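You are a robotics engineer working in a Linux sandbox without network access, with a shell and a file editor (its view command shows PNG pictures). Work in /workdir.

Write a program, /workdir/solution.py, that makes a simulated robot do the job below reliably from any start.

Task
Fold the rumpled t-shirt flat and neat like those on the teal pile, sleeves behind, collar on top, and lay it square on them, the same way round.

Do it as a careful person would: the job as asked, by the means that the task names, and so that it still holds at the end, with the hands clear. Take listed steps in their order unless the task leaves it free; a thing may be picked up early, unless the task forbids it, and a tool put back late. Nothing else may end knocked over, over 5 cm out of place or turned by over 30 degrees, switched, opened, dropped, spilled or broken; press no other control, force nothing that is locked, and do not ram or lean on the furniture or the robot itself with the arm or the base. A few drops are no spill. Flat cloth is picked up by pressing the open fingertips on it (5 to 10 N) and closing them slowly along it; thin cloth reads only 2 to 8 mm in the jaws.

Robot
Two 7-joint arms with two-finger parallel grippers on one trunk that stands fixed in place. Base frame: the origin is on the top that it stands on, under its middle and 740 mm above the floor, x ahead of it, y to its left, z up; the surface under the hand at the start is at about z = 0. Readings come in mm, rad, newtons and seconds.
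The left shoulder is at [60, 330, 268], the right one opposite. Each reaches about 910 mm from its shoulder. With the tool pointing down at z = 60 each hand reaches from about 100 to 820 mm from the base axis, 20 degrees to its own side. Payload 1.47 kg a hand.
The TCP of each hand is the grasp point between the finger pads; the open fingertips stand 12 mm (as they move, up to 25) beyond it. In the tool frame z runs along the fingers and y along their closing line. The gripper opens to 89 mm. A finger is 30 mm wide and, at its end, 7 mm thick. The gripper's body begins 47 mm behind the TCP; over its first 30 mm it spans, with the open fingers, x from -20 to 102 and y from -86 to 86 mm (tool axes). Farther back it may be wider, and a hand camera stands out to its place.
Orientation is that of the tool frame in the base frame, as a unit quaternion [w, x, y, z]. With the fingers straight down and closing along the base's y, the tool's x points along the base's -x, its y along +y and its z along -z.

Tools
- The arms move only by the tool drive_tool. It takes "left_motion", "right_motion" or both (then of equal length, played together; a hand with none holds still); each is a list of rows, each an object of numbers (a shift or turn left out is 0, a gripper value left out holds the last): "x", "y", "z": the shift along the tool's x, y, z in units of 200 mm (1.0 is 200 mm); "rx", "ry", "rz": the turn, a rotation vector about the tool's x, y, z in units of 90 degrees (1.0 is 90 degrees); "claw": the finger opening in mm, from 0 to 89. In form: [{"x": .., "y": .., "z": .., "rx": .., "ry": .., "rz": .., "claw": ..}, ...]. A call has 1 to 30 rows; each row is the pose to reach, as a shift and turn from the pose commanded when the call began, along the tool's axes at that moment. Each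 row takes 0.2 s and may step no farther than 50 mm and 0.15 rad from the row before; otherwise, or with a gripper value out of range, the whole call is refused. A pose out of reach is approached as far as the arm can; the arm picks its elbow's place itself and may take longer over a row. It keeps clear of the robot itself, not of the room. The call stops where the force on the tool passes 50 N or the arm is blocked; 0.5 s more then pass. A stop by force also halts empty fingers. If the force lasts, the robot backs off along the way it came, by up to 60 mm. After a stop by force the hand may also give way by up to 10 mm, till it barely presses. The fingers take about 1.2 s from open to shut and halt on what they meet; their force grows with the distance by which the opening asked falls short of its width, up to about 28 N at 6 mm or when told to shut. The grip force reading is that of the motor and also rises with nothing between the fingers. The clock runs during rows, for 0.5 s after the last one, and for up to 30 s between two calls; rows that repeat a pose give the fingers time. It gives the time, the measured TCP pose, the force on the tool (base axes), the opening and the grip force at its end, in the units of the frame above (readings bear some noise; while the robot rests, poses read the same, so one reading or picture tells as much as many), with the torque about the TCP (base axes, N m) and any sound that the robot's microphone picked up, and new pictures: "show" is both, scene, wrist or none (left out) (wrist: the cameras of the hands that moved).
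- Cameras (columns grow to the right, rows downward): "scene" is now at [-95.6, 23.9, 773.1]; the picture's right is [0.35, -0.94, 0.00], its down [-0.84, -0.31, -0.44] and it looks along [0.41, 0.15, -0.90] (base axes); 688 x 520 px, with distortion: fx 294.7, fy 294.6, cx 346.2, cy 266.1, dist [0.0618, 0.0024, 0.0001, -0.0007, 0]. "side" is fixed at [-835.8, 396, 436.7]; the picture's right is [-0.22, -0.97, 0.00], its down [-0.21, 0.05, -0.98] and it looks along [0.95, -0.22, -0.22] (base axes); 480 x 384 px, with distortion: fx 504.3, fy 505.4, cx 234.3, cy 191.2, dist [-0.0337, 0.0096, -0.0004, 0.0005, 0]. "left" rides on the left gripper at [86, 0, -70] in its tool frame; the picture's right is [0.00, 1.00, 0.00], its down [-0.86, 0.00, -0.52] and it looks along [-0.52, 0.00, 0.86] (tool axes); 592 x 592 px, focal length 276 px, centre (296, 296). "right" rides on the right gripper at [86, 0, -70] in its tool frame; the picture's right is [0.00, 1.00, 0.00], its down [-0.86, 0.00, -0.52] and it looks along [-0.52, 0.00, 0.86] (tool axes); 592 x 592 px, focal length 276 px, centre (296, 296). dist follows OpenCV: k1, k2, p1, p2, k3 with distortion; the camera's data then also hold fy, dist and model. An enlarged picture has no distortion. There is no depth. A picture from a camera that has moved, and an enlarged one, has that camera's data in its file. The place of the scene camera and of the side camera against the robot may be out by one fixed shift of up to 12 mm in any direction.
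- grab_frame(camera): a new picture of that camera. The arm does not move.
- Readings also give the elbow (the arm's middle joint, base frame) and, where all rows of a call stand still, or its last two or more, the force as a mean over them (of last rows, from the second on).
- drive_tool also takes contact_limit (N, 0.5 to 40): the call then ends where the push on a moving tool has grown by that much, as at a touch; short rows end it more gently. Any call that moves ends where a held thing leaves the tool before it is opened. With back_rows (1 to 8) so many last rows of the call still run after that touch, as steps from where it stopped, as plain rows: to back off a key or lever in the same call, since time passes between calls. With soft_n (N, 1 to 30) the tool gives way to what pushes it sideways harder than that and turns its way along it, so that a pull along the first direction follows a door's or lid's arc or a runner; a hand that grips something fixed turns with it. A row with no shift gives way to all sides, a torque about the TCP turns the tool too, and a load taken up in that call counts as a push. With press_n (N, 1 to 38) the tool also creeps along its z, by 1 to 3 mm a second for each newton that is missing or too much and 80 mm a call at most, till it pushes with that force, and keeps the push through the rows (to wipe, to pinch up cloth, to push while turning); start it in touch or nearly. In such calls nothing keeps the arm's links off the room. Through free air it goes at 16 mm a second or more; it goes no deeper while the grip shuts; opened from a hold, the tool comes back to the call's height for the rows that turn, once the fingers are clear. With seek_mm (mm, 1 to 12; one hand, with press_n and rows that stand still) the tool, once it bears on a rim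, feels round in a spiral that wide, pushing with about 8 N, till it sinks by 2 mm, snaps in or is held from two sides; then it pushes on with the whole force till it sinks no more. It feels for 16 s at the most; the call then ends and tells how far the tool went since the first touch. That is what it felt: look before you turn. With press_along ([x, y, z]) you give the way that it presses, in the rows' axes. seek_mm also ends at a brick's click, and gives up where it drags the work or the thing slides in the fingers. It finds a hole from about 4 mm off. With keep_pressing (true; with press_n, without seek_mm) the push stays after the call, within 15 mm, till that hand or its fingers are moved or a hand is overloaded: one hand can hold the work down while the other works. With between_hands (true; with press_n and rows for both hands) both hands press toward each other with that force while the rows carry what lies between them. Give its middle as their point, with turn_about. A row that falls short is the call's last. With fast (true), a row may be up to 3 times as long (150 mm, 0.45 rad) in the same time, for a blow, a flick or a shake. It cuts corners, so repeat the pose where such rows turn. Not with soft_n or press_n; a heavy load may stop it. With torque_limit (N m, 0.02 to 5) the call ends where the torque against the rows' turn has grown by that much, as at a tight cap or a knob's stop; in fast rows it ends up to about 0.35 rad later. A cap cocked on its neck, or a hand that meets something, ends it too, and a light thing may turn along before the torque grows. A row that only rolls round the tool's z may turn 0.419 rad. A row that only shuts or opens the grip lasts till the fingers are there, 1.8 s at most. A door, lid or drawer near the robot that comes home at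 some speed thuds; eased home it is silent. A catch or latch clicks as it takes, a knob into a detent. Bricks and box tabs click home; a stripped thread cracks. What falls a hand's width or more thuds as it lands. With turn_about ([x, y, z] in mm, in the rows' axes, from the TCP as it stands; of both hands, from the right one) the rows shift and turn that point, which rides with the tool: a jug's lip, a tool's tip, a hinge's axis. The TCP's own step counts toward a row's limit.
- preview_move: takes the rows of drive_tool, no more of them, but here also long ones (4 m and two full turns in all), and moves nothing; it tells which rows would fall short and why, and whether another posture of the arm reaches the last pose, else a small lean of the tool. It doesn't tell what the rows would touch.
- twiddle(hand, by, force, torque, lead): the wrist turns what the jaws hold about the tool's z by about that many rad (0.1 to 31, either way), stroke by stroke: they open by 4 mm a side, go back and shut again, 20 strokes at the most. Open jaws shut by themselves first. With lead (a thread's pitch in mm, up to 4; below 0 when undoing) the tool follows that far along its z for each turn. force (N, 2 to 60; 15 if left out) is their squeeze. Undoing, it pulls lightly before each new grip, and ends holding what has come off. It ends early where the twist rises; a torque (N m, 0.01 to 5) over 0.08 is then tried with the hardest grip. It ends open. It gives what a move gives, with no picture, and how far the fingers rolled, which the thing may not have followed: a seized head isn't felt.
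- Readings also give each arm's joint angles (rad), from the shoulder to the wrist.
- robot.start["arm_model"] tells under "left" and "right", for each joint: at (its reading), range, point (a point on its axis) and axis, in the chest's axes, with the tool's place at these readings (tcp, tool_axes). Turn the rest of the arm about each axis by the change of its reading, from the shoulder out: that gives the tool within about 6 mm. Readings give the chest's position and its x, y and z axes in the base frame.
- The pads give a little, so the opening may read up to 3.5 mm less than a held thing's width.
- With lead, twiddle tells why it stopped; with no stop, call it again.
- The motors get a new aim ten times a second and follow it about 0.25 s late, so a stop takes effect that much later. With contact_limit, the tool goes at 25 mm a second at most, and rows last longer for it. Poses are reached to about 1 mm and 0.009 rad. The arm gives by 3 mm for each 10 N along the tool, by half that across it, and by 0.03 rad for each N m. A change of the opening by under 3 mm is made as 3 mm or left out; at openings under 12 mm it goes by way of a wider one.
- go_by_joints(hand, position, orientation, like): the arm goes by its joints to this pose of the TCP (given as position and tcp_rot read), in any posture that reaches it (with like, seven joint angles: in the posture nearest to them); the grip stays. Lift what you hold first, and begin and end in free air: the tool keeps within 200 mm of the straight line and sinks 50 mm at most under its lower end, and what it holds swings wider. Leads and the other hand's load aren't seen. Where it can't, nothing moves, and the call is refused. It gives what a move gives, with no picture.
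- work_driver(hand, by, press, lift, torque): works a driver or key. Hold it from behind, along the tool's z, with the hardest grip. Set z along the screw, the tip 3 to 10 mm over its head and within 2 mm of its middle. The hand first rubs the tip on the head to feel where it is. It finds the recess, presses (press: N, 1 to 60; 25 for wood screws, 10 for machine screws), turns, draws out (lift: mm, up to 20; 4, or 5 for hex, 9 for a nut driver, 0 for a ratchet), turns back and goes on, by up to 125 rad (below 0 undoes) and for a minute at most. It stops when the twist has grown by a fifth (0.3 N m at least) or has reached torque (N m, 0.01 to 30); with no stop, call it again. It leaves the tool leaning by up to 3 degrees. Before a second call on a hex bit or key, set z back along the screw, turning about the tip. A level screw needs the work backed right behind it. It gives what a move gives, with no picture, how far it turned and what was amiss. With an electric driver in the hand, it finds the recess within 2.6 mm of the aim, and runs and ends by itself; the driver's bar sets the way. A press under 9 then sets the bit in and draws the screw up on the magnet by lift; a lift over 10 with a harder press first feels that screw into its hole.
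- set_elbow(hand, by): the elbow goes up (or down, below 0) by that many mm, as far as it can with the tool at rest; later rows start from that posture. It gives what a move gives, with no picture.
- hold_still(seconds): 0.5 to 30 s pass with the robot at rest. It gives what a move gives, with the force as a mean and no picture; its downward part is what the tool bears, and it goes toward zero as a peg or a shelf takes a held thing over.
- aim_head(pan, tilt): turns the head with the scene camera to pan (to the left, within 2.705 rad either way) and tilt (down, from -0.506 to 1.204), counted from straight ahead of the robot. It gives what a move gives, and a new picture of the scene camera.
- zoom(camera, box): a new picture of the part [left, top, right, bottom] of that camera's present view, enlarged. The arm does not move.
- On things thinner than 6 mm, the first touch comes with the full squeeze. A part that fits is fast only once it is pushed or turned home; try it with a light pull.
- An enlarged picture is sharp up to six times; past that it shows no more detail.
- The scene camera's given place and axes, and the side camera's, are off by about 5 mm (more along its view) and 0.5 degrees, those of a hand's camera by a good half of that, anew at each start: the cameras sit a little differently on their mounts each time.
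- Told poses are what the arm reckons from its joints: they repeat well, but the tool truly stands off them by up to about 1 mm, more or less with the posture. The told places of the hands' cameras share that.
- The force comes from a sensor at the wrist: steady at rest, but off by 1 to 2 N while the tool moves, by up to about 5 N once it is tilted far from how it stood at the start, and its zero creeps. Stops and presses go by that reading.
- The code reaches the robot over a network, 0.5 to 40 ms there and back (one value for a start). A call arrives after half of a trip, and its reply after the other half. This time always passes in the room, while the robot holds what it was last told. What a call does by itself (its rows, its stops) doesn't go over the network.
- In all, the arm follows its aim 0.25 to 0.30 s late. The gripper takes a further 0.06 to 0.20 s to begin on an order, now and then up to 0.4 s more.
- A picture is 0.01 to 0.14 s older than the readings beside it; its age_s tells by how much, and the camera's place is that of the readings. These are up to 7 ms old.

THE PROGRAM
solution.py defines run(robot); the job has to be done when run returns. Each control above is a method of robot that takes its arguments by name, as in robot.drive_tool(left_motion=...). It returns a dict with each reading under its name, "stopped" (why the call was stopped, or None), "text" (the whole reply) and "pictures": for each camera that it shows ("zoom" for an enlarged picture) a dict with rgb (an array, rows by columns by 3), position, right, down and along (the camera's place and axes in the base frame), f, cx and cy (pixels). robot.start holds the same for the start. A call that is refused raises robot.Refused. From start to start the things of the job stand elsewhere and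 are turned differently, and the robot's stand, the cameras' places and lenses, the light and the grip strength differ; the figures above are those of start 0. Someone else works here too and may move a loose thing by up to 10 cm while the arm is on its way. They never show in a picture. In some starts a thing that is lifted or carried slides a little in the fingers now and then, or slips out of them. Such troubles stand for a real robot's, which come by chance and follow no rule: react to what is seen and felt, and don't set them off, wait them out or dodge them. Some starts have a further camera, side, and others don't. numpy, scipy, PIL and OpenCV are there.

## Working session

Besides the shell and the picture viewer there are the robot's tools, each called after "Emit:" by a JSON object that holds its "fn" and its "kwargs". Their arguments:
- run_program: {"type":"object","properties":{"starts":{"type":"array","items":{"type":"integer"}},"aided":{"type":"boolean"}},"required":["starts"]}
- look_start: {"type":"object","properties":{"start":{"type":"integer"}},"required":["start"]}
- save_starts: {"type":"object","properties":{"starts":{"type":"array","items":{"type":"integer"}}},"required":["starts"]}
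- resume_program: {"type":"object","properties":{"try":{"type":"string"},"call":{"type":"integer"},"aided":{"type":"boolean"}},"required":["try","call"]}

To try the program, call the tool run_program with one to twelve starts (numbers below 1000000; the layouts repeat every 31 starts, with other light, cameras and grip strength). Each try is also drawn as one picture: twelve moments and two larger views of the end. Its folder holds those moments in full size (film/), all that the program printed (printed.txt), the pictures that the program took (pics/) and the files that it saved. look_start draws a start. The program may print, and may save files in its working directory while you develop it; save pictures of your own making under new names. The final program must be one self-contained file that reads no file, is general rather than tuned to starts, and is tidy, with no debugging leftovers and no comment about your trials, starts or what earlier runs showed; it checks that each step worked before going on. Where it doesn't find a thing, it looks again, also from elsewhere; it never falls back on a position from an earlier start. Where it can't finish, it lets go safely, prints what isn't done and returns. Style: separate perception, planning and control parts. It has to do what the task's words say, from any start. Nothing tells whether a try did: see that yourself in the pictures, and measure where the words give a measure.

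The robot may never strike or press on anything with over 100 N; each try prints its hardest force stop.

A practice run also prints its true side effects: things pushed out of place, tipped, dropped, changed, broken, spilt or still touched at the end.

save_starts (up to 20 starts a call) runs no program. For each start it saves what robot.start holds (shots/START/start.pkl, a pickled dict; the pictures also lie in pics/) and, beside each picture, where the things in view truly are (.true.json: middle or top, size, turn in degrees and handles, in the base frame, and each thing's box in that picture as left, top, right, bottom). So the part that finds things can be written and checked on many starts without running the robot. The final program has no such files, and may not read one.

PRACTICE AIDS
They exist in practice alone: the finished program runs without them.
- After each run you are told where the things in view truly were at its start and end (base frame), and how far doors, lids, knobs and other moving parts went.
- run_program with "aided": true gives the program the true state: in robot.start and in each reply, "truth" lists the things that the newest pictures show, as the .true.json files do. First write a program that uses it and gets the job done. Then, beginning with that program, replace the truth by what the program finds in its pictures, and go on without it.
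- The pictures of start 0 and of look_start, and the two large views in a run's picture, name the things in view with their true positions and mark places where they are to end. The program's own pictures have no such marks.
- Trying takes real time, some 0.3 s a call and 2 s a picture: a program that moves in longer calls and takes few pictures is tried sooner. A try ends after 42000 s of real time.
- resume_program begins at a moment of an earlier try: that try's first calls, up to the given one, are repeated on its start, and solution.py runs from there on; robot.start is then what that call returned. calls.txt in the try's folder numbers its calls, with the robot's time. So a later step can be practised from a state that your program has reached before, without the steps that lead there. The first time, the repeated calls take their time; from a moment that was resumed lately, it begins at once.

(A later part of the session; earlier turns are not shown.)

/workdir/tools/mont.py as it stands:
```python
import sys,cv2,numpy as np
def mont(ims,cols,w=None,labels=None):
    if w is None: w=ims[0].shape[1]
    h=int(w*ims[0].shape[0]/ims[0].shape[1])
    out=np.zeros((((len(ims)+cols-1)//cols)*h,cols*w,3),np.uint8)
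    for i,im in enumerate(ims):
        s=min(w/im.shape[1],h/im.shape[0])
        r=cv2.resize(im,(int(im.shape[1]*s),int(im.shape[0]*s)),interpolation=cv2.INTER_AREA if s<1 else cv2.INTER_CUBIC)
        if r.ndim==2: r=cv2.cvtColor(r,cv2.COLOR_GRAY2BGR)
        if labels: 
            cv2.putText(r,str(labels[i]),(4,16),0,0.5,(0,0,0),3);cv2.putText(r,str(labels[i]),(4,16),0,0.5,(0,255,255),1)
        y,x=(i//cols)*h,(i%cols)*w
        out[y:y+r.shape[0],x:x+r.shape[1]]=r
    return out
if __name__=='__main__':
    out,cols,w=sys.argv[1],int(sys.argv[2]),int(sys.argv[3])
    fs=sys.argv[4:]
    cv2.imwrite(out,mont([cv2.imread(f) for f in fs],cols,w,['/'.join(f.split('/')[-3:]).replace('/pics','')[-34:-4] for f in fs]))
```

```bash
cd /workdir; cat dev/log.sh; for s in 1 29 3; do echo "=== $s"; cut -c1-260 runs/011_start$s/log.txt | tail -45; done; ls runs/011_start29
```

```text
#!/bin/bash
r=$1; shift
for s in "$@"; do echo "=== $s"; grep -v "held\|truth\|print_in\| None$\|changed by as much\|pinched" /workdir/runs/${r}_start$s/log.txt | sed 's/np.float64//g; s/array//g; s/F=\[[^]]*\]//g; s/\.0\b//g; s/  */ /g; s/(.left., .right.)//; s/\/[0-9]*\/#/#/; s/{.*}$//; s/shirt (picture \([0-9]*\)) at .* area/pic\1 area/' | cut -c1-150; done
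=== 1
[270s/4900/#129]    held l: [593. 265. 413.] o=2.7 F=[-0.2, -2.2, 1.5] r: [593. -10. 411.] o=3.2 F=[0.6, 1.3, -1.0]
[274s/5024/#130]    held l: [215. 265.  31.] o=3.2 F=[0.0, -1.6, -0.5] r: [215. -10.  30.] o=3.2 F=[0.3, 1.4, -0.5]
[274s/5051/#131]    held l: [217. 265.  24.] o=3.2 F=[-0.2, -1.3, -0.4] r: [217. -10.  25.] o=3.2 F=[0.5, 1.5, -0.1]
[285s/5150/#137] shirt (picture 18) at [398. 124.] area 1222 seen 1.00 len 474
[285s/5150/#137]       truth {'own_corners': [[214.0, -36.0, 16.0], [236.0, 258.0, 6.0], [489.0, 329.0, 3.0], [529.0, -74.0, 7.0]], 'neck': [589.0, 117.0, 6.0], 'top_z': 34.0}
[285s/5150/#137]       body ([322.0, 124.0], -2)
[285s/5150/#137]       print_in None
[285s/5150/#137]       fold_line None
[285s/5150/#137]       end_places [[553.0, 241.0], [539.0, -9.0]]
[285s/5152/#137] ERRAND lay 1 ('left', 'right') pinch [546. 116.   0.] 87 250 landing [606.  88. 387.] [254.  88.  25.] 90 {'left': 0, 'right': 0}
[306s/5488/#144]    pinched l: [554. 244.   5.] o=3.6 F=[-0.7, -0.6, 6.1] r: [540.  -4.   6.] o=3.2 F=[-1.4, 0.9, 6.2]
[310s/5609/#146]    held l: [604. 212. 383.] o=3.6 F=[-0.4, -1.0, 1.6] r: [607. -36. 382.] o=2.7 F=[0.1, 0.0, -0.8]
[311s/5647/#147]    held l: [604. 230. 384.] o=3.6 F=[-0.5, -1.4, 1.8] r: [606. -54. 382.] o=2.7 F=[0.5, 0.1, -0.9]
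[312s/5675/#149]    held l: [607. 231. 387.] o=3.6 F=[-0.7, -1.4, 1.9] r: [606. -54. 387.] o=2.7 F=[0.3, 0.2, -0.7]
[316s/5769/#150]    held l: [254. 231.  29.] o=3.6 F=[-0.1, 0.0, 0.1] r: [256. -53.  29.] o=2.7 F=[0.7, 0.4, 0.1]
[317s/5793/#151]    held l: [254. 230.  25.] o=3.6 F=[-0.2, -0.1, 0.0] r: [254. -54.  25.] o=2.7 F=[0.3, 0.7, -0.2]
[327s/5865/#159] shirt (picture 20) at [411.  79.] area 1302 seen 0.99 len 490
[327s/5865/#159]       truth {'own_corners': [[584.0, -87.0, 2.0], [594.0, 216.0, 6.0], [322.0, 284.0, 2.0], [294.0, -133.0, 20.0]], 'neck': [252.0, 100.0, 9.0], 'top_z': 43.0}
[327s/5865/#159]       body ([486.0, 73.0], 177)
[327s/5865/#159]       print_in [160.0, -4.0]
[327s/5865/#159]       fold_line ([424.0, 78.0], 177)
[327s/5880/#159] ERRAND halve 1 ('left', 'right') pinch [424.  78.   0.] 87 245 landing [274.  -9. 265.] [380. 175.  12.] 150 {'left': 1, 'right': 1}
[358s/6330/#166]    pinched l: [430. 200.   3.] o=6.0 F=[-0.5, 0.8, 6.9] r: [419. -43.   2.] o=3.6 F=[-0.6, 1.7, 6.6]
[367s/6678/#172]    held l: [168.  52. 264.] o=4.8 F=[-0.1, 0.2, 0.2] r: [380. -70. 266.] o=3.6 F=[0.2, 0.3, -0.3]
[371s/6804/#177]    held l: [160.  57. 264.] o=4.8 F=[0.8, -0.7, 0.0] r: [387. -74. 266.] o=3.6 F=[-0.7, 0.7, -0.6]
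[371s/6807/#178]    held l: [160.  57. 264.] o=4.8 F=[0.8, -0.7, 0.0] r: [387. -74. 266.] o=3.6 F=[-0.7, 0.7, -0.6]
[373s/6869/#181]    held l: [166.  66. 228.] o=4.8 F=[0.8, -1.0, 0.4] r: [393. -66. 228.] o=3.6 F=[-1.0, 1.0, -0.4]
[376s/6961/#183]    held l: [268. 240.  12.] o=4.8 F=[0.6, -0.5, 0.6] r: [493. 110.  12.] o=3.6 F=[-0.9, 0.6, 0.7]
[388s/7048/#192] shirt (picture 28) at [332. 106.] area 848 seen 1.00 len 428
[388s/7048/#192]       truth {'own_corners': [[463.0, 2.0, 5.0], [212.0, 161.0, 2.0], [181.0, 163.0, 1.0], [473.0, -14.0, 1.0]], 'neck': [266.0, -20.0, 3.0], 'top_z': 33.0}
[388s/7048/#192]       print_in [116.0, -16.0]
[388s/7048/#192]       PACK ([323.0, 82.0], 239) length 256 print 116 covers True ('neck', [117.0, 3.0], 'own', [[-3.0, 162.0], [-11.0, -135.0], [3.0, -163.0], [6.0, 178.0]])
[397s/7075/#197] pile (array([ 287.3, -235.1]), np.float64(2.4), [('left', 1), ('right', 1)]) [([290.0, -231.0, 31.0], 2.0), ([289.0, -239.0, 10.0], -1.0)]
[397s/7076/#197] ERRAND stack 0 ('left', 'right') pinch [416.  59.   0.] 59 134 landing [ 257. -154.  422.] [ 257. -152.   56.] 182 {'left': 1, 'right': 1}
[416s/7260/#203]    pinched l: [450. 113.   9.] o=4.1 F=[0.8, 0.1, 7.6] r: [385.   4.   5.] o=4.4 F=[-0.3, -0.6, 7.8]
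[426s/7483/#209]    held l: [ 191. -157.  423.] o=3.6 F=[0.4, 0.2, 0.1] r: [ 324. -151.  422.] o=4.1 F=[-0.1, -0.2, -0.6]
[427s/7516/#212]    held l: [ 191. -157.  423.] o=3.6 F=[0.3, 0.2, 0.1] r: [ 324. -151.  422.] o=4.1 F=[-0.1, -0.1, -0.5]
[429s/7558/#216]    held l: [ 191. -182.  396.] o=3.6 F=[0.3, 0.5, 0.1] r: [ 325. -176.  397.] o=4.1 F=[-0.4, 0.0, 0.0]
[433s/7642/#220]    held l: [ 198. -361.  225.] o=3.6 F=[0.4, 0.9, -0.2] r: [ 332. -356.  225.] o=4.1 F=[-0.1, 0.2, -0.5]
[435s/7693/#223]    held l: [ 194. -255.  146.] o=3.6 F=[-0.1, 0.3, -0.1] r: [ 327. -249.  146.] o=4.1 F=[0.1, -0.2, -0.6]
[437s/7751/#226]    held l: [ 189. -155.   57.] o=3.6 F=[0.2, 0.3, 1.0] r: [ 323. -149.   56.] o=4.1 F=[0.5, -0.7, -0.1]
[452s/7986/#235] STACKED ['it sticks out over the pile'] {'name': 'teal t-shirt', 'centre': [238.0, -246.0, 48.0], 'corners': [[395.0, -318.0, 50.0], [384.0, -144.0, 51.0], [157.0, -147.0, 55.0], [148.0, -360.0, 18.0]], 'top_z': 81.0, 'own_corners': [[185.0, -
[452s/7986/#235]    local corners [[104.0, -87.0], [100.0, 87.0], [-127.0, 93.0], [-144.0, -119.0]] neck [113.   2.]
[452s/7986/#235] The shirt has to be folded again: it sticks out over the pile
[452s/7990/#236] The shirt lies folded on the pile.
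=== 29
[259s/4480/#130]    held l: [515. -39. 309.] o=5.2 F=[0.1, -1.8, -0.5] r: [ 514. -493.  313.] o=4.0 F=[0.1, 1.2, -0.1]
[261s/4557/#133]    held l: [515. -38. 315.] o=5.2 F=[0.1, -1.2, -0.6] r: [ 515. -492.  315.] o=4.0 F=[0.1, 1.4, -0.3]
[265s/4695/#134]    held l: [234. -40.  31.] o=5.2 F=[0.1, -1.8, -0.1] r: [ 236. -494.   29.] o=4.0 F=[0.3, 1.4, -0.1]
[266s/4722/#135]    held l: [235. -37.  25.] o=5.2 F=[0.3, -1.0, 0.2] r: [ 235. -492.   25.] o=4.0 F=[0.0, 1.1, -0.1]
[290s/4855/#148] shirt (picture 19) at [ 333. -260.] area 950 seen 0.99 len 489
[290s/4855/#148]       truth {'own_corners': [[438.0, -75.0, 2.0], [483.0, -361.0, 4.0], [217.0, -479.0, 10.0], [239.0, -51.0, 22.0]], 'neck': [319.0, -246.0, 7.0], 'top_z': 34.0}
[290s/4855/#148]       shoulders None
[290s/4855/#148]       hem [[472.0, -339.0], [432.0, -91.0]]
[290s/4856/#148] ERRAND lay -1 ('left', 'right') pinch [ 452. -215.    0.] 99 251 landing [ 511. -226.  412.] [ 159. -226.   25.] 90 {'left': 0, 'right': 0}
[307s/5199/#154]    pinched l: [433. -93.   1.] o=3.6 F=[-1.2, 0.9, 6.4] r: [ 474. -339.    2.] o=4.0 F=[-1.0, 0.6, 6.9]
[310s/5297/#155]    held l: [513. -98. 408.] o=3.6 F=[0.5, -0.8, 0.7] r: [ 511. -350.  408.] o=4.0 F=[0.0, 0.3, -0.1]
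[311s/5336/#156]    stopped: stopped in row 5 (left hand): the force on the tool changed by as much as was asked; the commanded pose now lies on the row's line, as far along as the tool got
[312s/5355/#157]    held l: [512. -88. 408.] o=3.6 F=[0.2, -1.8, -0.6] r: [ 511. -360.  408.] o=4.0 F=[0.0, 1.2, -0.1]
[313s/5381/#159]    held l: [511. -90. 411.] o=3.6 F=[0.6, -1.6, -0.6] r: [ 511. -361.  411.] o=4.0 F=[0.2, 1.1, -0.5]
[317s/5493/#160]    held l: [160. -89.  32.] o=3.6 F=[0.5, -0.8, -1.1] r: [ 159. -360.   32.] o=3.6 F=[0.5, 1.7, -0.1]
[318s/5517/#161]    held l: [159. -90.  26.] o=3.6 F=[-0.1, -1.0, 0.1] r: [ 159. -362.   25.] o=3.6 F=[0.1, 1.1, 0.1]
[330s/5594/#170] shirt (picture 22) at [ 318. -219.] area 1253 seen 0.71 len 483
[330s/5594/#170]       truth {'own_corners': [[147.0, -83.0, 22.0], [142.0, -371.0, 20.0], [447.0, -407.0, 2.0], [412.0, -30.0, 6.0]], 'neck': [509.0, -231.0, -4.0], 'top_z': 40.0}
[330s/5594/#170]       body ([240.0, -217.0], 0)
[330s/5594/#170]       print_in [166.0, -5.0]
[330s/5594/#170]       fold_line ([308.0, -220.0], 0)
[330s/5601/#170] ERRAND halve -1 ('left', 'right') pinch [ 308. -220.    0.] 90 245 landing [ 386. -225.  265.] [280. -41.  12.] 30 {'left': 0, 'right': 0}
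[351s/5773/#177]    pinched l: [310. -99.   2.] o=3.6 F=[-0.6, -0.7, 7.0] r: [ 310. -338.    5.] o=3.6 F=[-0.2, -0.5, 7.2]
[355s/5923/#180]    held l: [ 492. -161.  260.] o=3.2 F=[0.0, -0.5, -0.6] r: [ 279. -286.  263.] o=3.2 F=[0.7, -0.5, -0.3]
[357s/6018/#183]    held l: [ 499. -157.  260.] o=3.2 F=[-1.2, -1.6, -0.8] r: [ 273. -290.  263.] o=3.2 F=[1.8, 0.6, -0.6]
[358s/6097/#185]    held l: [ 499. -159.  266.] o=3.2 F=[-1.2, -1.1, -0.2] r: [ 272. -289.  265.] o=3.2 F=[1.9, 0.5, -0.6]
[359s/6159/#187]    held l: [ 494. -151.  228.] o=3.2 F=[-1.2, -1.2, 0.1] r: [ 268. -282.  228.] o=3.2 F=[1.7, 0.7, 0.0]
[365s/6529/#193]    held l: [394.  25.  13.] o=3.2 F=[-1.0, -1.0, 0.0] r: [ 167. -107.   12.] o=3.2 F=[2.1, 0.2, 0.7]
[379s/6652/#205] shirt (picture 31) at [ 326. -105.] area 776 seen 0.74 len 416
[379s/6652/#205]       truth {'own_corners': [[453.0, -96.0, 2.0], [219.0, -247.0, 1.0], [155.0, -193.0, 1.0], [502.0, -31.0, -2.0]], 'neck': [375.0, -217.0, 2.0], 'top_z': 30.0}
[379s/6652/#205]       print_in [100.0, -19.0]
[379s/6652/#205]       PACK ([325.0, -128.0], -60) length 238 print 100 covers True ('neck', [102.0, -1.0], 'own', [[36.0, 127.0], [51.0, -151.0], [-28.0, -180.0], [4.0, 202.0]])
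[389s/6685/#213] pile (array([235.7, 129.9]), np.float64(-166.2), [('left', 1), ('right', 1)]) [([240.0, 135.0, 31.0], 193.0), ([238.0, 137.0, 10.0], 191.0)]
[389s/6685/#213] ERRAND stack 0 ('left', 'right') pinch [391. -59.   0.] 120 134 landing [282.  57. 422.] [282.  55.  56.] 14 {'left': 0, 'right': 0}
[409s/7114/#219]    pinched l: [361.  -4.   6.] o=6.4 F=[-0.1, 0.2, 7.5] r: [ 424. -113.    9.] o=6.4 F=[-0.7, -0.4, 8.9]
[418s/7401/#227]    held l: [346.  73. 422.] o=5.2 F=[-0.3, -0.3, -0.9] r: [217.  40. 422.] o=4.8 F=[0.8, 0.1, -0.6]
[420s/7446/#230]    held l: [347.  73. 423.] o=5.2 F=[-0.6, -0.2, -0.9] r: [217.  40. 422.] o=4.8 F=[1.0, 0.1, -0.6]
[422s/7513/#234]    held l: [340.  97. 396.] o=5.2 F=[-0.4, -0.5, -0.4] r: [211.  66. 397.] o=4.8 F=[0.8, 0.0, -0.2]
[425s/7588/#237]    held l: [297. 272. 226.] o=5.2 F=[-0.8, -0.4, -0.4] r: [168. 238. 224.] o=4.8 F=[1.1, -0.2, -0.6]
[427s/7640/#240]    held l: [324. 167. 146.] o=5.2 F=[-0.9, 0.4, -0.3] r: [194. 136. 146.] o=4.8 F=[1.0, 0.2, -0.4]
[428s/7698/#243]    held l: [347.  71.  56.] o=5.2 F=[-0.7, 0.4, 0.7] r: [218.  40.  58.] o=4.8 F=[0.1, 0.7, 1.4]
[442s/7776/#255] STACKED ['it sticks out over the pile'] {'name': 'teal t-shirt', 'centre': [253.0, 135.0, 55.0], 'corners': [[136.0, 219.0, 50.0], [179.0, 14.0, 66.0], [371.0, 65.0, 59.0], [309.0, 264.0, 53.0]], 'top_z': 83.0, 'own_corners': [[203.0, 71.0, 61
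[442s/7776/#255]    local corners [[76.0, -110.0], [83.0, 99.0], [-116.0, 95.0], [-103.0, -113.0]] neck [96.  4.]
[442s/7776/#255] The shirt has to be folded again: it sticks out over the pile
[442s/7777/#256] The shirt lies folded on the pile.
=== 3
[252s/4335/#134]       shoulders None
[252s/4335/#134]       hem None
[252s/4335/#134] ERRAND draw out 0 ('right',) pinch [212. -17.   0.] 69 0 landing [ 330. -496.  550.] [330.  -1.  25.] 90 {'right': 0}
[268s/4552/#139]    pinched l: [380. 400. 385.] o=39.6 F=[0.2, 0.2, -0.2] r: [212. -17.  -0.] o=3.6 F=[-0.2, 0.8, 5.7]
[277s/4765/#144]    held l: [380. 400. 385.] o=39.6 F=[0.4, 0.2, 0.1] r: [ 331. -497.  551.] o=3.6 F=[-0.5, 0.7, -0.1]
[278s/4797/#146]    held l: [380. 400. 385.] o=39.6 F=[0.3, 0.1, -0.1] r: [ 331. -496.  550.] o=3.6 F=[-0.2, 0.4, -0.2]
[285s/4976/#149]    held l: [380. 400. 385.] o=39.6 F=[0.4, 0.2, -0.2] r: [329.  -2.  23.] o=3.6 F=[0.1, 0.3, 0.5]
[297s/5036/#157] shirt (picture 18) at [ 330. -239.] area 646 seen 1.00 len 492
[297s/5036/#157]       truth {'own_corners': [[322.0, -183.0, 2.0], [329.0, 2.0, 2.0], [297.0, -283.0, 1.0], [293.0, -467.0, 1.0]], 'neck': [379.0, -392.0, 7.0], 'top_z': 44.0}
[297s/5036/#157]       shoulders None
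[297s/5037/#157]       hem None
[297s/5038/#157] ERRAND spread 0 ('left', 'right') pinch [ 318. -239.    0.] 85 458 landing [ 477. -245.  315.] [ 197. -245.   25.] 90 {'left': 1, 'right': 0}
[316s/5344/#163]    pinched l: [337. -13.   0.] o=3.6 F=[-1.9, 1.6, 6.7] r: [ 300. -465.    3.] o=4.0 F=[0.4, -0.4, 5.3]
[319s/5439/#164]    held l: [479. -15. 311.] o=3.6 F=[0.5, 0.1, -0.7] r: [ 477. -474.  311.] o=4.0 F=[0.0, 0.5, 0.1]
[322s/5511/#166]    held l: [479.  15. 311.] o=3.6 F=[0.4, -1.4, -0.3] r: [ 476. -504.  312.] o=4.0 F=[0.1, 2.4, 0.3]
[325s/5563/#169]    held l: [477.  14. 315.] o=3.6 F=[0.2, -1.4, -0.4] r: [ 477. -505.  315.] o=4.0 F=[0.1, 2.6, 0.1]
[328s/5637/#170]    held l: [199.  14.  28.] o=3.6 F=[0.1, -1.5, -0.3] r: [ 196. -505.   30.] o=4.0 F=[0.2, 2.5, 0.2]
[329s/5659/#171]    held l: [198.  15.  25.] o=3.6 F=[0.3, -1.7, -0.2] r: [ 197. -505.   25.] o=4.0 F=[-0.2, 2.7, 0.3]
[343s/5712/#181] shirt (picture 20) at [ 298. -222.] area 1098 seen 0.91 len 517
[343s/5712/#181]       truth {'own_corners': [[295.0, -193.0, 2.0], [192.0, 34.0, 3.0], [469.0, -138.0, -10.0], [152.0, -473.0, 5.0]], 'neck': [382.0, -373.0, 2.0], 'top_z': 26.0}
[343s/5713/#181]       shoulders [[428.0, -255.0], [264.0, -440.0]]
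[343s/5713/#181]       hem None
[343s/5714/#181] ERRAND lay 1 ('left', 'right') pinch [ 346. -348.    0.] 48 248 landing [ 486. -186.  387.] [ 159. -186.   25.] 90 {'left': 0, 'right': 0}
[364s/6120/#189]    pinched l: [ 429. -256.    3.] o=3.2 F=[-0.8, 0.5, 7.1] r: [ 264. -443.    5.] o=3.6 F=[-1.1, 1.0, 7.3]
[369s/6375/#190]    held l: [486. -65. 383.] o=3.2 F=[0.3, 0.3, -0.2] r: [ 484. -311.  385.] o=3.6 F=[0.3, 0.6, 0.4]
[370s/6453/#191]    stopped: stopped in row 5 (left hand): the force on the tool changed by as much as was asked; the commanded pose now lies on the row's line, as far along as the tool got
[372s/6500/#192]    held l: [487. -54. 382.] o=3.2 F=[0.3, -0.8, -0.5] r: [ 485. -322.  385.] o=3.6 F=[0.3, 1.8, -0.1]
[373s/6536/#194]    held l: [486. -52. 387.] o=3.2 F=[0.1, -0.9, -0.2] r: [ 486. -320.  386.] o=3.6 F=[0.1, 2.2, 0.3]
[376s/6639/#195]    held l: [158. -52.  35.] o=3.2 F=[-0.3, -1.0, -0.4] r: [ 159. -321.   34.] o=3.6 F=[-0.5, 2.3, 0.1]
[377s/6663/#196]    held l: [159. -53.  25.] o=3.2 F=[-0.1, -0.7, -0.2] r: [ 159. -320.   25.] o=3.6 F=[-0.3, 1.8, 0.2]
[380s/6732/#198]    stopped: stopped in row 2 (right hand): the arm was blocked (arm near the robot's body); the commanded pose is now the measured one
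[380s/6732/#198] Trying again: stopped in row 2 (right hand): the arm was blocked (arm near the robot's body); the commanded pose is now the measured one
[395s/6786/#208] shirt (picture 23) at [ 299. -195.] area 1131 seen 0.79 len 471
[395s/6786/#208]       truth {'own_corners': [[474.0, -308.0, -36.0], [461.0, -14.0, -47.0], [196.0, 2.0, 1.0], [192.0, -402.0, 10.0]], 'neck': [168.0, -166.0, 16.0], 'top_z': 48.0}
[395s/6786/#208]       body ([359.0, -173.0], 182)
[395s/6786/#208]       print_in [151.0, -2.0]
[395s/6786/#208]       fold_line ([306.0, -174.0], 182)
[395s/6788/#208] ERRAND halve 1 ('left', 'right') pinch [ 306. -174.    0.] 92 245 landing [ 218. -206.  265.] [ 430. -206.   12.] 90 {'left': 0, 'right': 1}
[412s/6950/#215]    pinched l: [302. -54.   2.] o=4.0 F=[-0.5, 0.1, 6.8] r: [ 313. -299.    5.] o=3.6 F=[0.3, 0.5, 5.9]
[415s/7023/#218]    held l: [219. -83. 262.] o=3.6 F=[0.1, 0.6, -0.4] r: [ 217. -329.  262.] o=3.2 F=[-0.4, 0.4, 0.1]
[417s/7084/#221]    held l: [220. -72. 262.] o=3.6 F=[0.0, -0.3, -0.3] r: [ 217. -342.  263.] o=3.2 F=[-0.1, 1.2, -0.1]
[418s/7114/#223]    held l: [218. -72. 265.] o=3.6 F=[0.0, -0.3, -0.6] r: [ 218. -341.  264.] o=3.2 F=[-0.1, 1.1, 0.0]
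[420s/7141/#225]    held l: [229. -70. 228.] o=3.6 F=[0.0, -0.3, -0.4] r: [ 228. -340.  228.] o=3.2 F=[-0.3, 1.2, -0.2]
[423s/7223/#227]    held l: [430. -70.  12.] o=3.6 F=[-0.3, -0.2, 0.2] r: [ 431. -340.   13.] o=3.2 F=[0.0, 0.8, 1.4]
[426s/7268/#230] The shirt is not folded on the pile: the shirt would not come out neat
001_look.pkl
001_look.png
002_look.pkl
002_look.png
003_look.pkl
003_look.png
004_look.pkl
004_look.png
005_look.pkl
005_look.png
006_look.pkl
006_look.png
007_drawout_scene.pkl
007_drawout_scene.png
008_look.pkl
008_look.png
009_spread_scene.pkl
009_spread_scene.png
010_look.pkl
010_look.png
011_look.pkl
011_look.png
012_lay_scene.pkl
012_lay_scene.png
013_look.pkl
013_look.png
014_look.pkl
014_look.png
015_drawout_scene.pkl
015_drawout_scene.png
016_look.pkl
016_look.png
017_spread_scene.pkl
017_spread_scene.png
018_look.pkl
018_look.png
019_look.pkl
019_look.png
020_lay_scene.pkl
020_lay_scene.png
021_look.pkl
021_look.png
022_look.pkl
022_look.png
023_pinched_left.pkl
023_pinched_left.png
024_pinched_right.pkl
024_pinched_right.png
025_halve_scene.pkl
025_halve_scene.png
026_halve_scene.pkl
026_halve_scene.png
027_halve_scene.pkl
027_halve_scene.png
028_halve_scene.pkl
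028_halve_scene.png
029_halve_scene.pkl
029_halve_scene.png
030_look.pkl
030_look.png
031_look.pkl
031_look.png
032_look.pkl
032_look.png
033_pinched_left.pkl
033_pinched_left.png
034_pinched_right.pkl
034_pinched_right.png
035_stack_scene.pkl
035_stack_scene.png
036_held.pkl
036_held.png
037_stack_scene.pkl
037_stack_scene.png
038_held.pkl
038_held.png
039_stack_scene.pkl
039_stack_scene.png
040_held.pkl
040_held.png
041_stack_scene.pkl
041_stack_scene.png
042_held.pkl
042_held.png
043_stack_scene.pkl
043_stack_scene.png
044_held.pkl
044_held.png
045_stack_scene.pkl
045_stack_scene.png
046_held.pkl
046_held.png
047_look.pkl
047_look.png
048_final_scene.pkl
048_final_scene.png
calls.txt
film
film.png
log.txt
pics
printed.txt
solution.py
states.txt
```

```bash
cd /workdir; cat dev/states.py dev/final.py; cat dev/cover.py; cat dev/runmock.py; ls dev sim tools exp; sed -n 150,250p runs/011_start29/calls.txt | cut -c1-150
```

```text
"""All shirt states seen in runs, as (name, after, Shirt, truth, picture record)."""
import sys; sys.path.insert(0,'/workdir/dev'); from looks import *
def states(run,starts=None,only=None):
    for folder in sorted(glob.glob(f'/workdir/runs/{run}_start*'),key=lambda f:int(f.split('start')[1])):
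        s=int(folder.split('start')[1])
        if starts and s not in starts: continue
        fs=sorted(glob.glob(folder+'/[0-9]*.png')); last='start'
        ns=[int(x) for x in open(folder+'/states.txt')] if os.path.exists(folder+'/states.txt') else None
        for f,g in zip(fs,fs[1:]+['']):
            if 'look' in f and (int(os.path.basename(f)[:3]) in ns if ns else 'look' not in g):
                d=load(f); last=d.get('last',last).replace(' ','')
                if only and last not in only: continue
                if d['pile']:
                    sh=Shirt.find([d['pic']],np.ones(GRID.shape[:2],bool),Frame(*d['pile']))
                    if sh:
                        if not d['shirt']: d['shirt']=dict(centre=[*sh.middle,0],own_corners=[],neck=[0,0,0])
                        yield f"{s}/{os.path.basename(f)[:3]}",last,sh,d['shirt'],d
            elif 'scene' in f: last=os.path.basename(f)[4:].split('_')[0]
def mark(im,d,pts,col,half=(230,300),mm=2,r=5):
    c=np.array(d['shirt']['centre'][:2])
    for p in np.atleast_2d(pts):
        q=(c+half-p[:2])/mm; cv2.circle(im,(int(q[1]),int(q[0])),r,col,1 if r>2 else -1)
if __name__=='__main__':
    run=sys.argv[1]; rows=[]
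    for s in map(int,sys.argv[2:]):
        ims=[];lab=[]
        for n,last,sh,t,d in states(run,[s]):
            if last=='start': continue
            im=topdown(d); ims.append(im); lab.append(n+' '+last)
        for k in range(0,len(ims),8):
            part=ims[k:k+8]; rows.append(mont(part+[0*ims[0]]*(8-len(part)),8,250,lab[k:k+8]+['']*(8-len(part))))
    cv2.imwrite('/workdir/view/a.png',np.vstack(rows))
"""final.py run starts... : top-down of the stacked shirt with the true pile's outline"""
import sys; sys.path.insert(0,'/workdir/dev'); from looks import *
import ast
def view(f,c,h,z,mm=0.8,half=170):
    d=load(f); F=Frame(np.array(c[:2]),h); g=F.world(half-np.moveaxis(np.indices((int(2*half/mm),)*2),0,-1)*mm)
    im=cv2.remap(d['pic']['rgb'][...,::-1],pixels(d['pic'],raised(g,z)).astype(np.float32),None,cv2.INTER_CUBIC)
    for m,col in((0,(255,255,255)),(15,(0,0,255))): cv2.rectangle(im,(int((half-94.5-m)/mm),int((half-114.5-m)/mm)),(int((half+94.5+m)/mm),int((half+114.5+m)/mm)),col,1)
    return im
if __name__=='__main__':
  ims=[];lab=[]
  for s in sys.argv[2:]:
    F=f'/workdir/runs/{sys.argv[1]}_start{s}' if '_' not in s else f'/workdir/runs/{s}'; L=open(F+'/log.txt').read()
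    if 'STACKED' not in L: continue
    f=sorted(glob.glob(F+'/*_look.png'))[-1]; d=load(f); ims.append(view(f,*d['pile'],52)); lab.append(s)
  cv2.imwrite('/workdir/view/a.png',mont(ims,min(4,len(ims)),425,lab))
import sys; sys.path.insert(0,'/workdir/dev'); from plan1 import *
for L in (range(int(sys.argv[1]),31,2) if len(sys.argv)==2 else map(int,sys.argv[2:])):
    P=planner(L); out=[]
    for c in(-1,1):
        t=time.time(); l=next(P.halvings(250,c),None) if P.sides else None
        out.append((l and ((l[0].centre[:2]/2+l[-3].centre[:2]/2).round().tolist(),int(l[-3].heading)),len(P.pack_sites),round(time.time()-t)))
    t=time.time(); l=next(P.drags(275,412,390),None)
    print(L,EDGE[L],P.pile.origin.round(),round(P.pile.heading),[h[0]+str(s) for h,s in P.sides],out,'drag',l and (l[0].centre.round().tolist(),l[1].centre.round().tolist(),round(time.time()-t)),flush=True)
import sys,os,time,subprocess,traceback; os.environ['OMP_NUM_THREADS']='1'; sys.path[:0]=['/workdir/sim']
from mock import *; import ctl
def load(extra=()):
    import types,glob
    m=types.ModuleType('prog'); sys.modules['prog']=m
    src=''.join(open(f).read() for f in sorted(glob.glob('/workdir/src/*.py'))+list(extra))
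    open(f'/tmp/prog{os.getpid()}.py','w').write(src); exec(compile(src,f'/tmp/prog{os.getpid()}.py','exec'),m.__dict__); return m
if __name__=='__main__':
    start=int(sys.argv[1]); kw=eval('dict('+(sys.argv[2] if len(sys.argv)>2 else '')+')')
    P=load(["/workdir/dev/overlay.py"]+sys.argv[3:]); P.ROUNDS=kw.pop('rounds',8); kw.pop('cheat',0)
    P.PILE_OUTLINE=[(99,0),(103,30),(114,56),(100,94),(-114,94),(-114,0)]; P.NECK_OUTLINE=[(0,0),(4,30),(15,56),(-17,146)]
    m=Mock(start,aided=True,**{'lg':13,**kw}); m.check=lambda:None; d=f'/tmp/mock{start}'; os.system(f'rm -rf {d}; mkdir {d}'); P.DEV['dir']=d; P.DEV['hook']=lambda tag:m.shot(tag)
    _l=P.Job.options
    def options(self,shirt): m.shot('look',True); return _l(self,shirt)
    P.Job.options=options
    try: P.run(m)
    except BaseException: traceback.print_exc()
    m.shot('end',True); print(m.score()); m.save(f'/workdir/view/m{start}.png',8,250)
dev:
__pycache__
an1.py
an2.py
an3.py
arm.py
cover.py
feas.py
feas2.py
final.py
log.sh
looks.py
model.py
overlay.py
plan1.py
runmock.py
states.py
whyfail.py
x10.py
x11.py

exp:
e1.py
e2.py
e3.py
harness.py
kin.py
lib0.py
prim.py
prim2.py

sim:
__pycache__
cache
cloth.py
ctl.py
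d1.py
d2.py
ideal.py
jit.py
mock.py
p0.py
s1.py
s2.py
s3.py
s4.py
t0.py

tools:
__pycache__
dry.py
geo.py
mont.py
150 296.2 s go_by_joints
151 296.2 s grab_frame
152 296.2 s grab_frame
153 298.1 s drive_tool
154 306.7 s drive_tool
155 309.8 s drive_tool
156 311.3 s drive_tool
157 312.0 s drive_tool
158 312.0 s zoom
159 313.0 s drive_tool
160 316.8 s drive_tool
161 317.5 s drive_tool
162 318.9 s drive_tool
163 320.6 s drive_tool
164 323.1 s go_by_joints
165 325.7 s go_by_joints
166 327.8 s go_by_joints
167 329.3 s drive_tool
168 329.3 s grab_frame
169 330.4 s go_by_joints
170 330.4 s grab_frame
171 339.9 s go_by_joints
172 342.1 s go_by_joints
173 344.0 s go_by_joints
174 344.0 s grab_frame
175 344.0 s grab_frame
176 345.9 s drive_tool
177 350.9 s drive_tool
178 350.9 s grab_frame
179 350.9 s grab_frame
180 354.8 s drive_tool
181 354.8 s zoom
182 356.0 s drive_tool
183 356.7 s drive_tool
184 356.7 s zoom
185 358.2 s drive_tool
186 358.2 s zoom
187 359.1 s drive_tool
188 359.1 s zoom
189 360.6 s drive_tool
190 361.5 s set_elbow
191 362.9 s drive_tool
192 363.9 s set_elbow
193 365.4 s drive_tool
194 365.4 s zoom
195 366.8 s drive_tool
196 367.9 s drive_tool
197 368.9 s set_elbow
198 370.3 s drive_tool
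199 372.1 s go_by_joints
200 373.7 s go_by_joints
201 375.6 s go_by_joints
202 377.1 s drive_tool
203 377.1 s grab_frame
204 378.6 s go_by_joints
205 378.6 s grab_frame
206 380.6 s go_by_joints
207 381.9 s go_by_joints
208 383.1 s go_by_joints
209 384.3 s go_by_joints
210 385.5 s go_by_joints
211 387.5 s go_by_joints
212 389.0 s drive_tool
213 389.0 s grab_frame
214 394.1 s go_by_joints
215 396.9 s go_by_joints
216 396.9 s grab_frame
217 396.9 s grab_frame
218 399.6 s drive_tool
219 408.7 s drive_tool
220 408.7 s grab_frame
221 408.8 s grab_frame
222 412.8 s drive_tool
223 413.8 s set_elbow
224 415.2 s drive_tool
225 416.1 s set_elbow
226 417.4 s drive_tool
227 418.4 s set_elbow
228 419.8 s aim_head
229 419.8 s zoom
230 419.9 s grab_frame
231 419.9 s zoom
232 420.0 s grab_frame
233 420.9 s drive_tool
234 422.1 s set_elbow
235 422.1 s zoom
236 422.1 s grab_frame
237 424.7 s drive_tool
238 424.7 s zoom
239 424.8 s grab_frame
240 426.6 s drive_tool
241 426.6 s zoom
242 426.6 s grab_frame
243 428.4 s drive_tool
244 428.4 s zoom
245 428.4 s grab_frame
246 429.8 s drive_tool
247 431.7 s drive_tool
248 432.6 s set_elbow
249 434.2 s go_by_joints
250 435.6 s go_by_joints
```

```bash
cd /workdir; python tools/mont.py view/a.png 4 450 runs/011_start29/022_look.png runs/011_start29/025_halve_scene.png runs/011_start29/029_halve_scene.png runs/011_start29/030_look.png runs/011_start29/033_pinched_left.png runs/011_start29/034_pinched_right.png runs/011_start29/035_stack_scene.png runs/011_start29/039_stack_scene.png runs/011_start29/041_stack_scene.png runs/011_start29/043_stack_scene.png runs/011_start29/045_stack_scene.png runs/011_start29/047_look.png; python tools/mont.py view/b.png 4 450 $(ls runs/011_start1/*.png | grep -E "/0(20|23|27|28|3[0-9]|4[0-9])_" | grep -v held | head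 -16); ls runs/011_start1/*.png | tail -30
```

```text
runs/011_start1/017_lay_scene.png
runs/011_start1/018_look.png
runs/011_start1/019_lay_scene.png
runs/011_start1/020_look.png
runs/011_start1/021_pinched_left.png
runs/011_start1/022_pinched_right.png
runs/011_start1/023_halve_scene.png
runs/011_start1/024_halve_scene.png
runs/011_start1/025_halve_scene.png
runs/011_start1/026_halve_scene.png
runs/011_start1/027_halve_scene.png
runs/011_start1/028_look.png
runs/011_start1/029_look.png
runs/011_start1/030_pinched_left.png
runs/011_start1/031_pinched_right.png
runs/011_start1/032_stack_scene.png
runs/011_start1/033_held.png
runs/011_start1/034_stack_scene.png
runs/011_start1/035_held.png
runs/011_start1/036_stack_scene.png
runs/011_start1/037_held.png
runs/011_start1/038_stack_scene.png
runs/011_start1/039_held.png
runs/011_start1/040_stack_scene.png
runs/011_start1/041_held.png
runs/011_start1/042_stack_scene.png
runs/011_start1/043_held.png
runs/011_start1/044_look.png
runs/011_start1/045_final_scene.png
runs/011_start1/film.png
```

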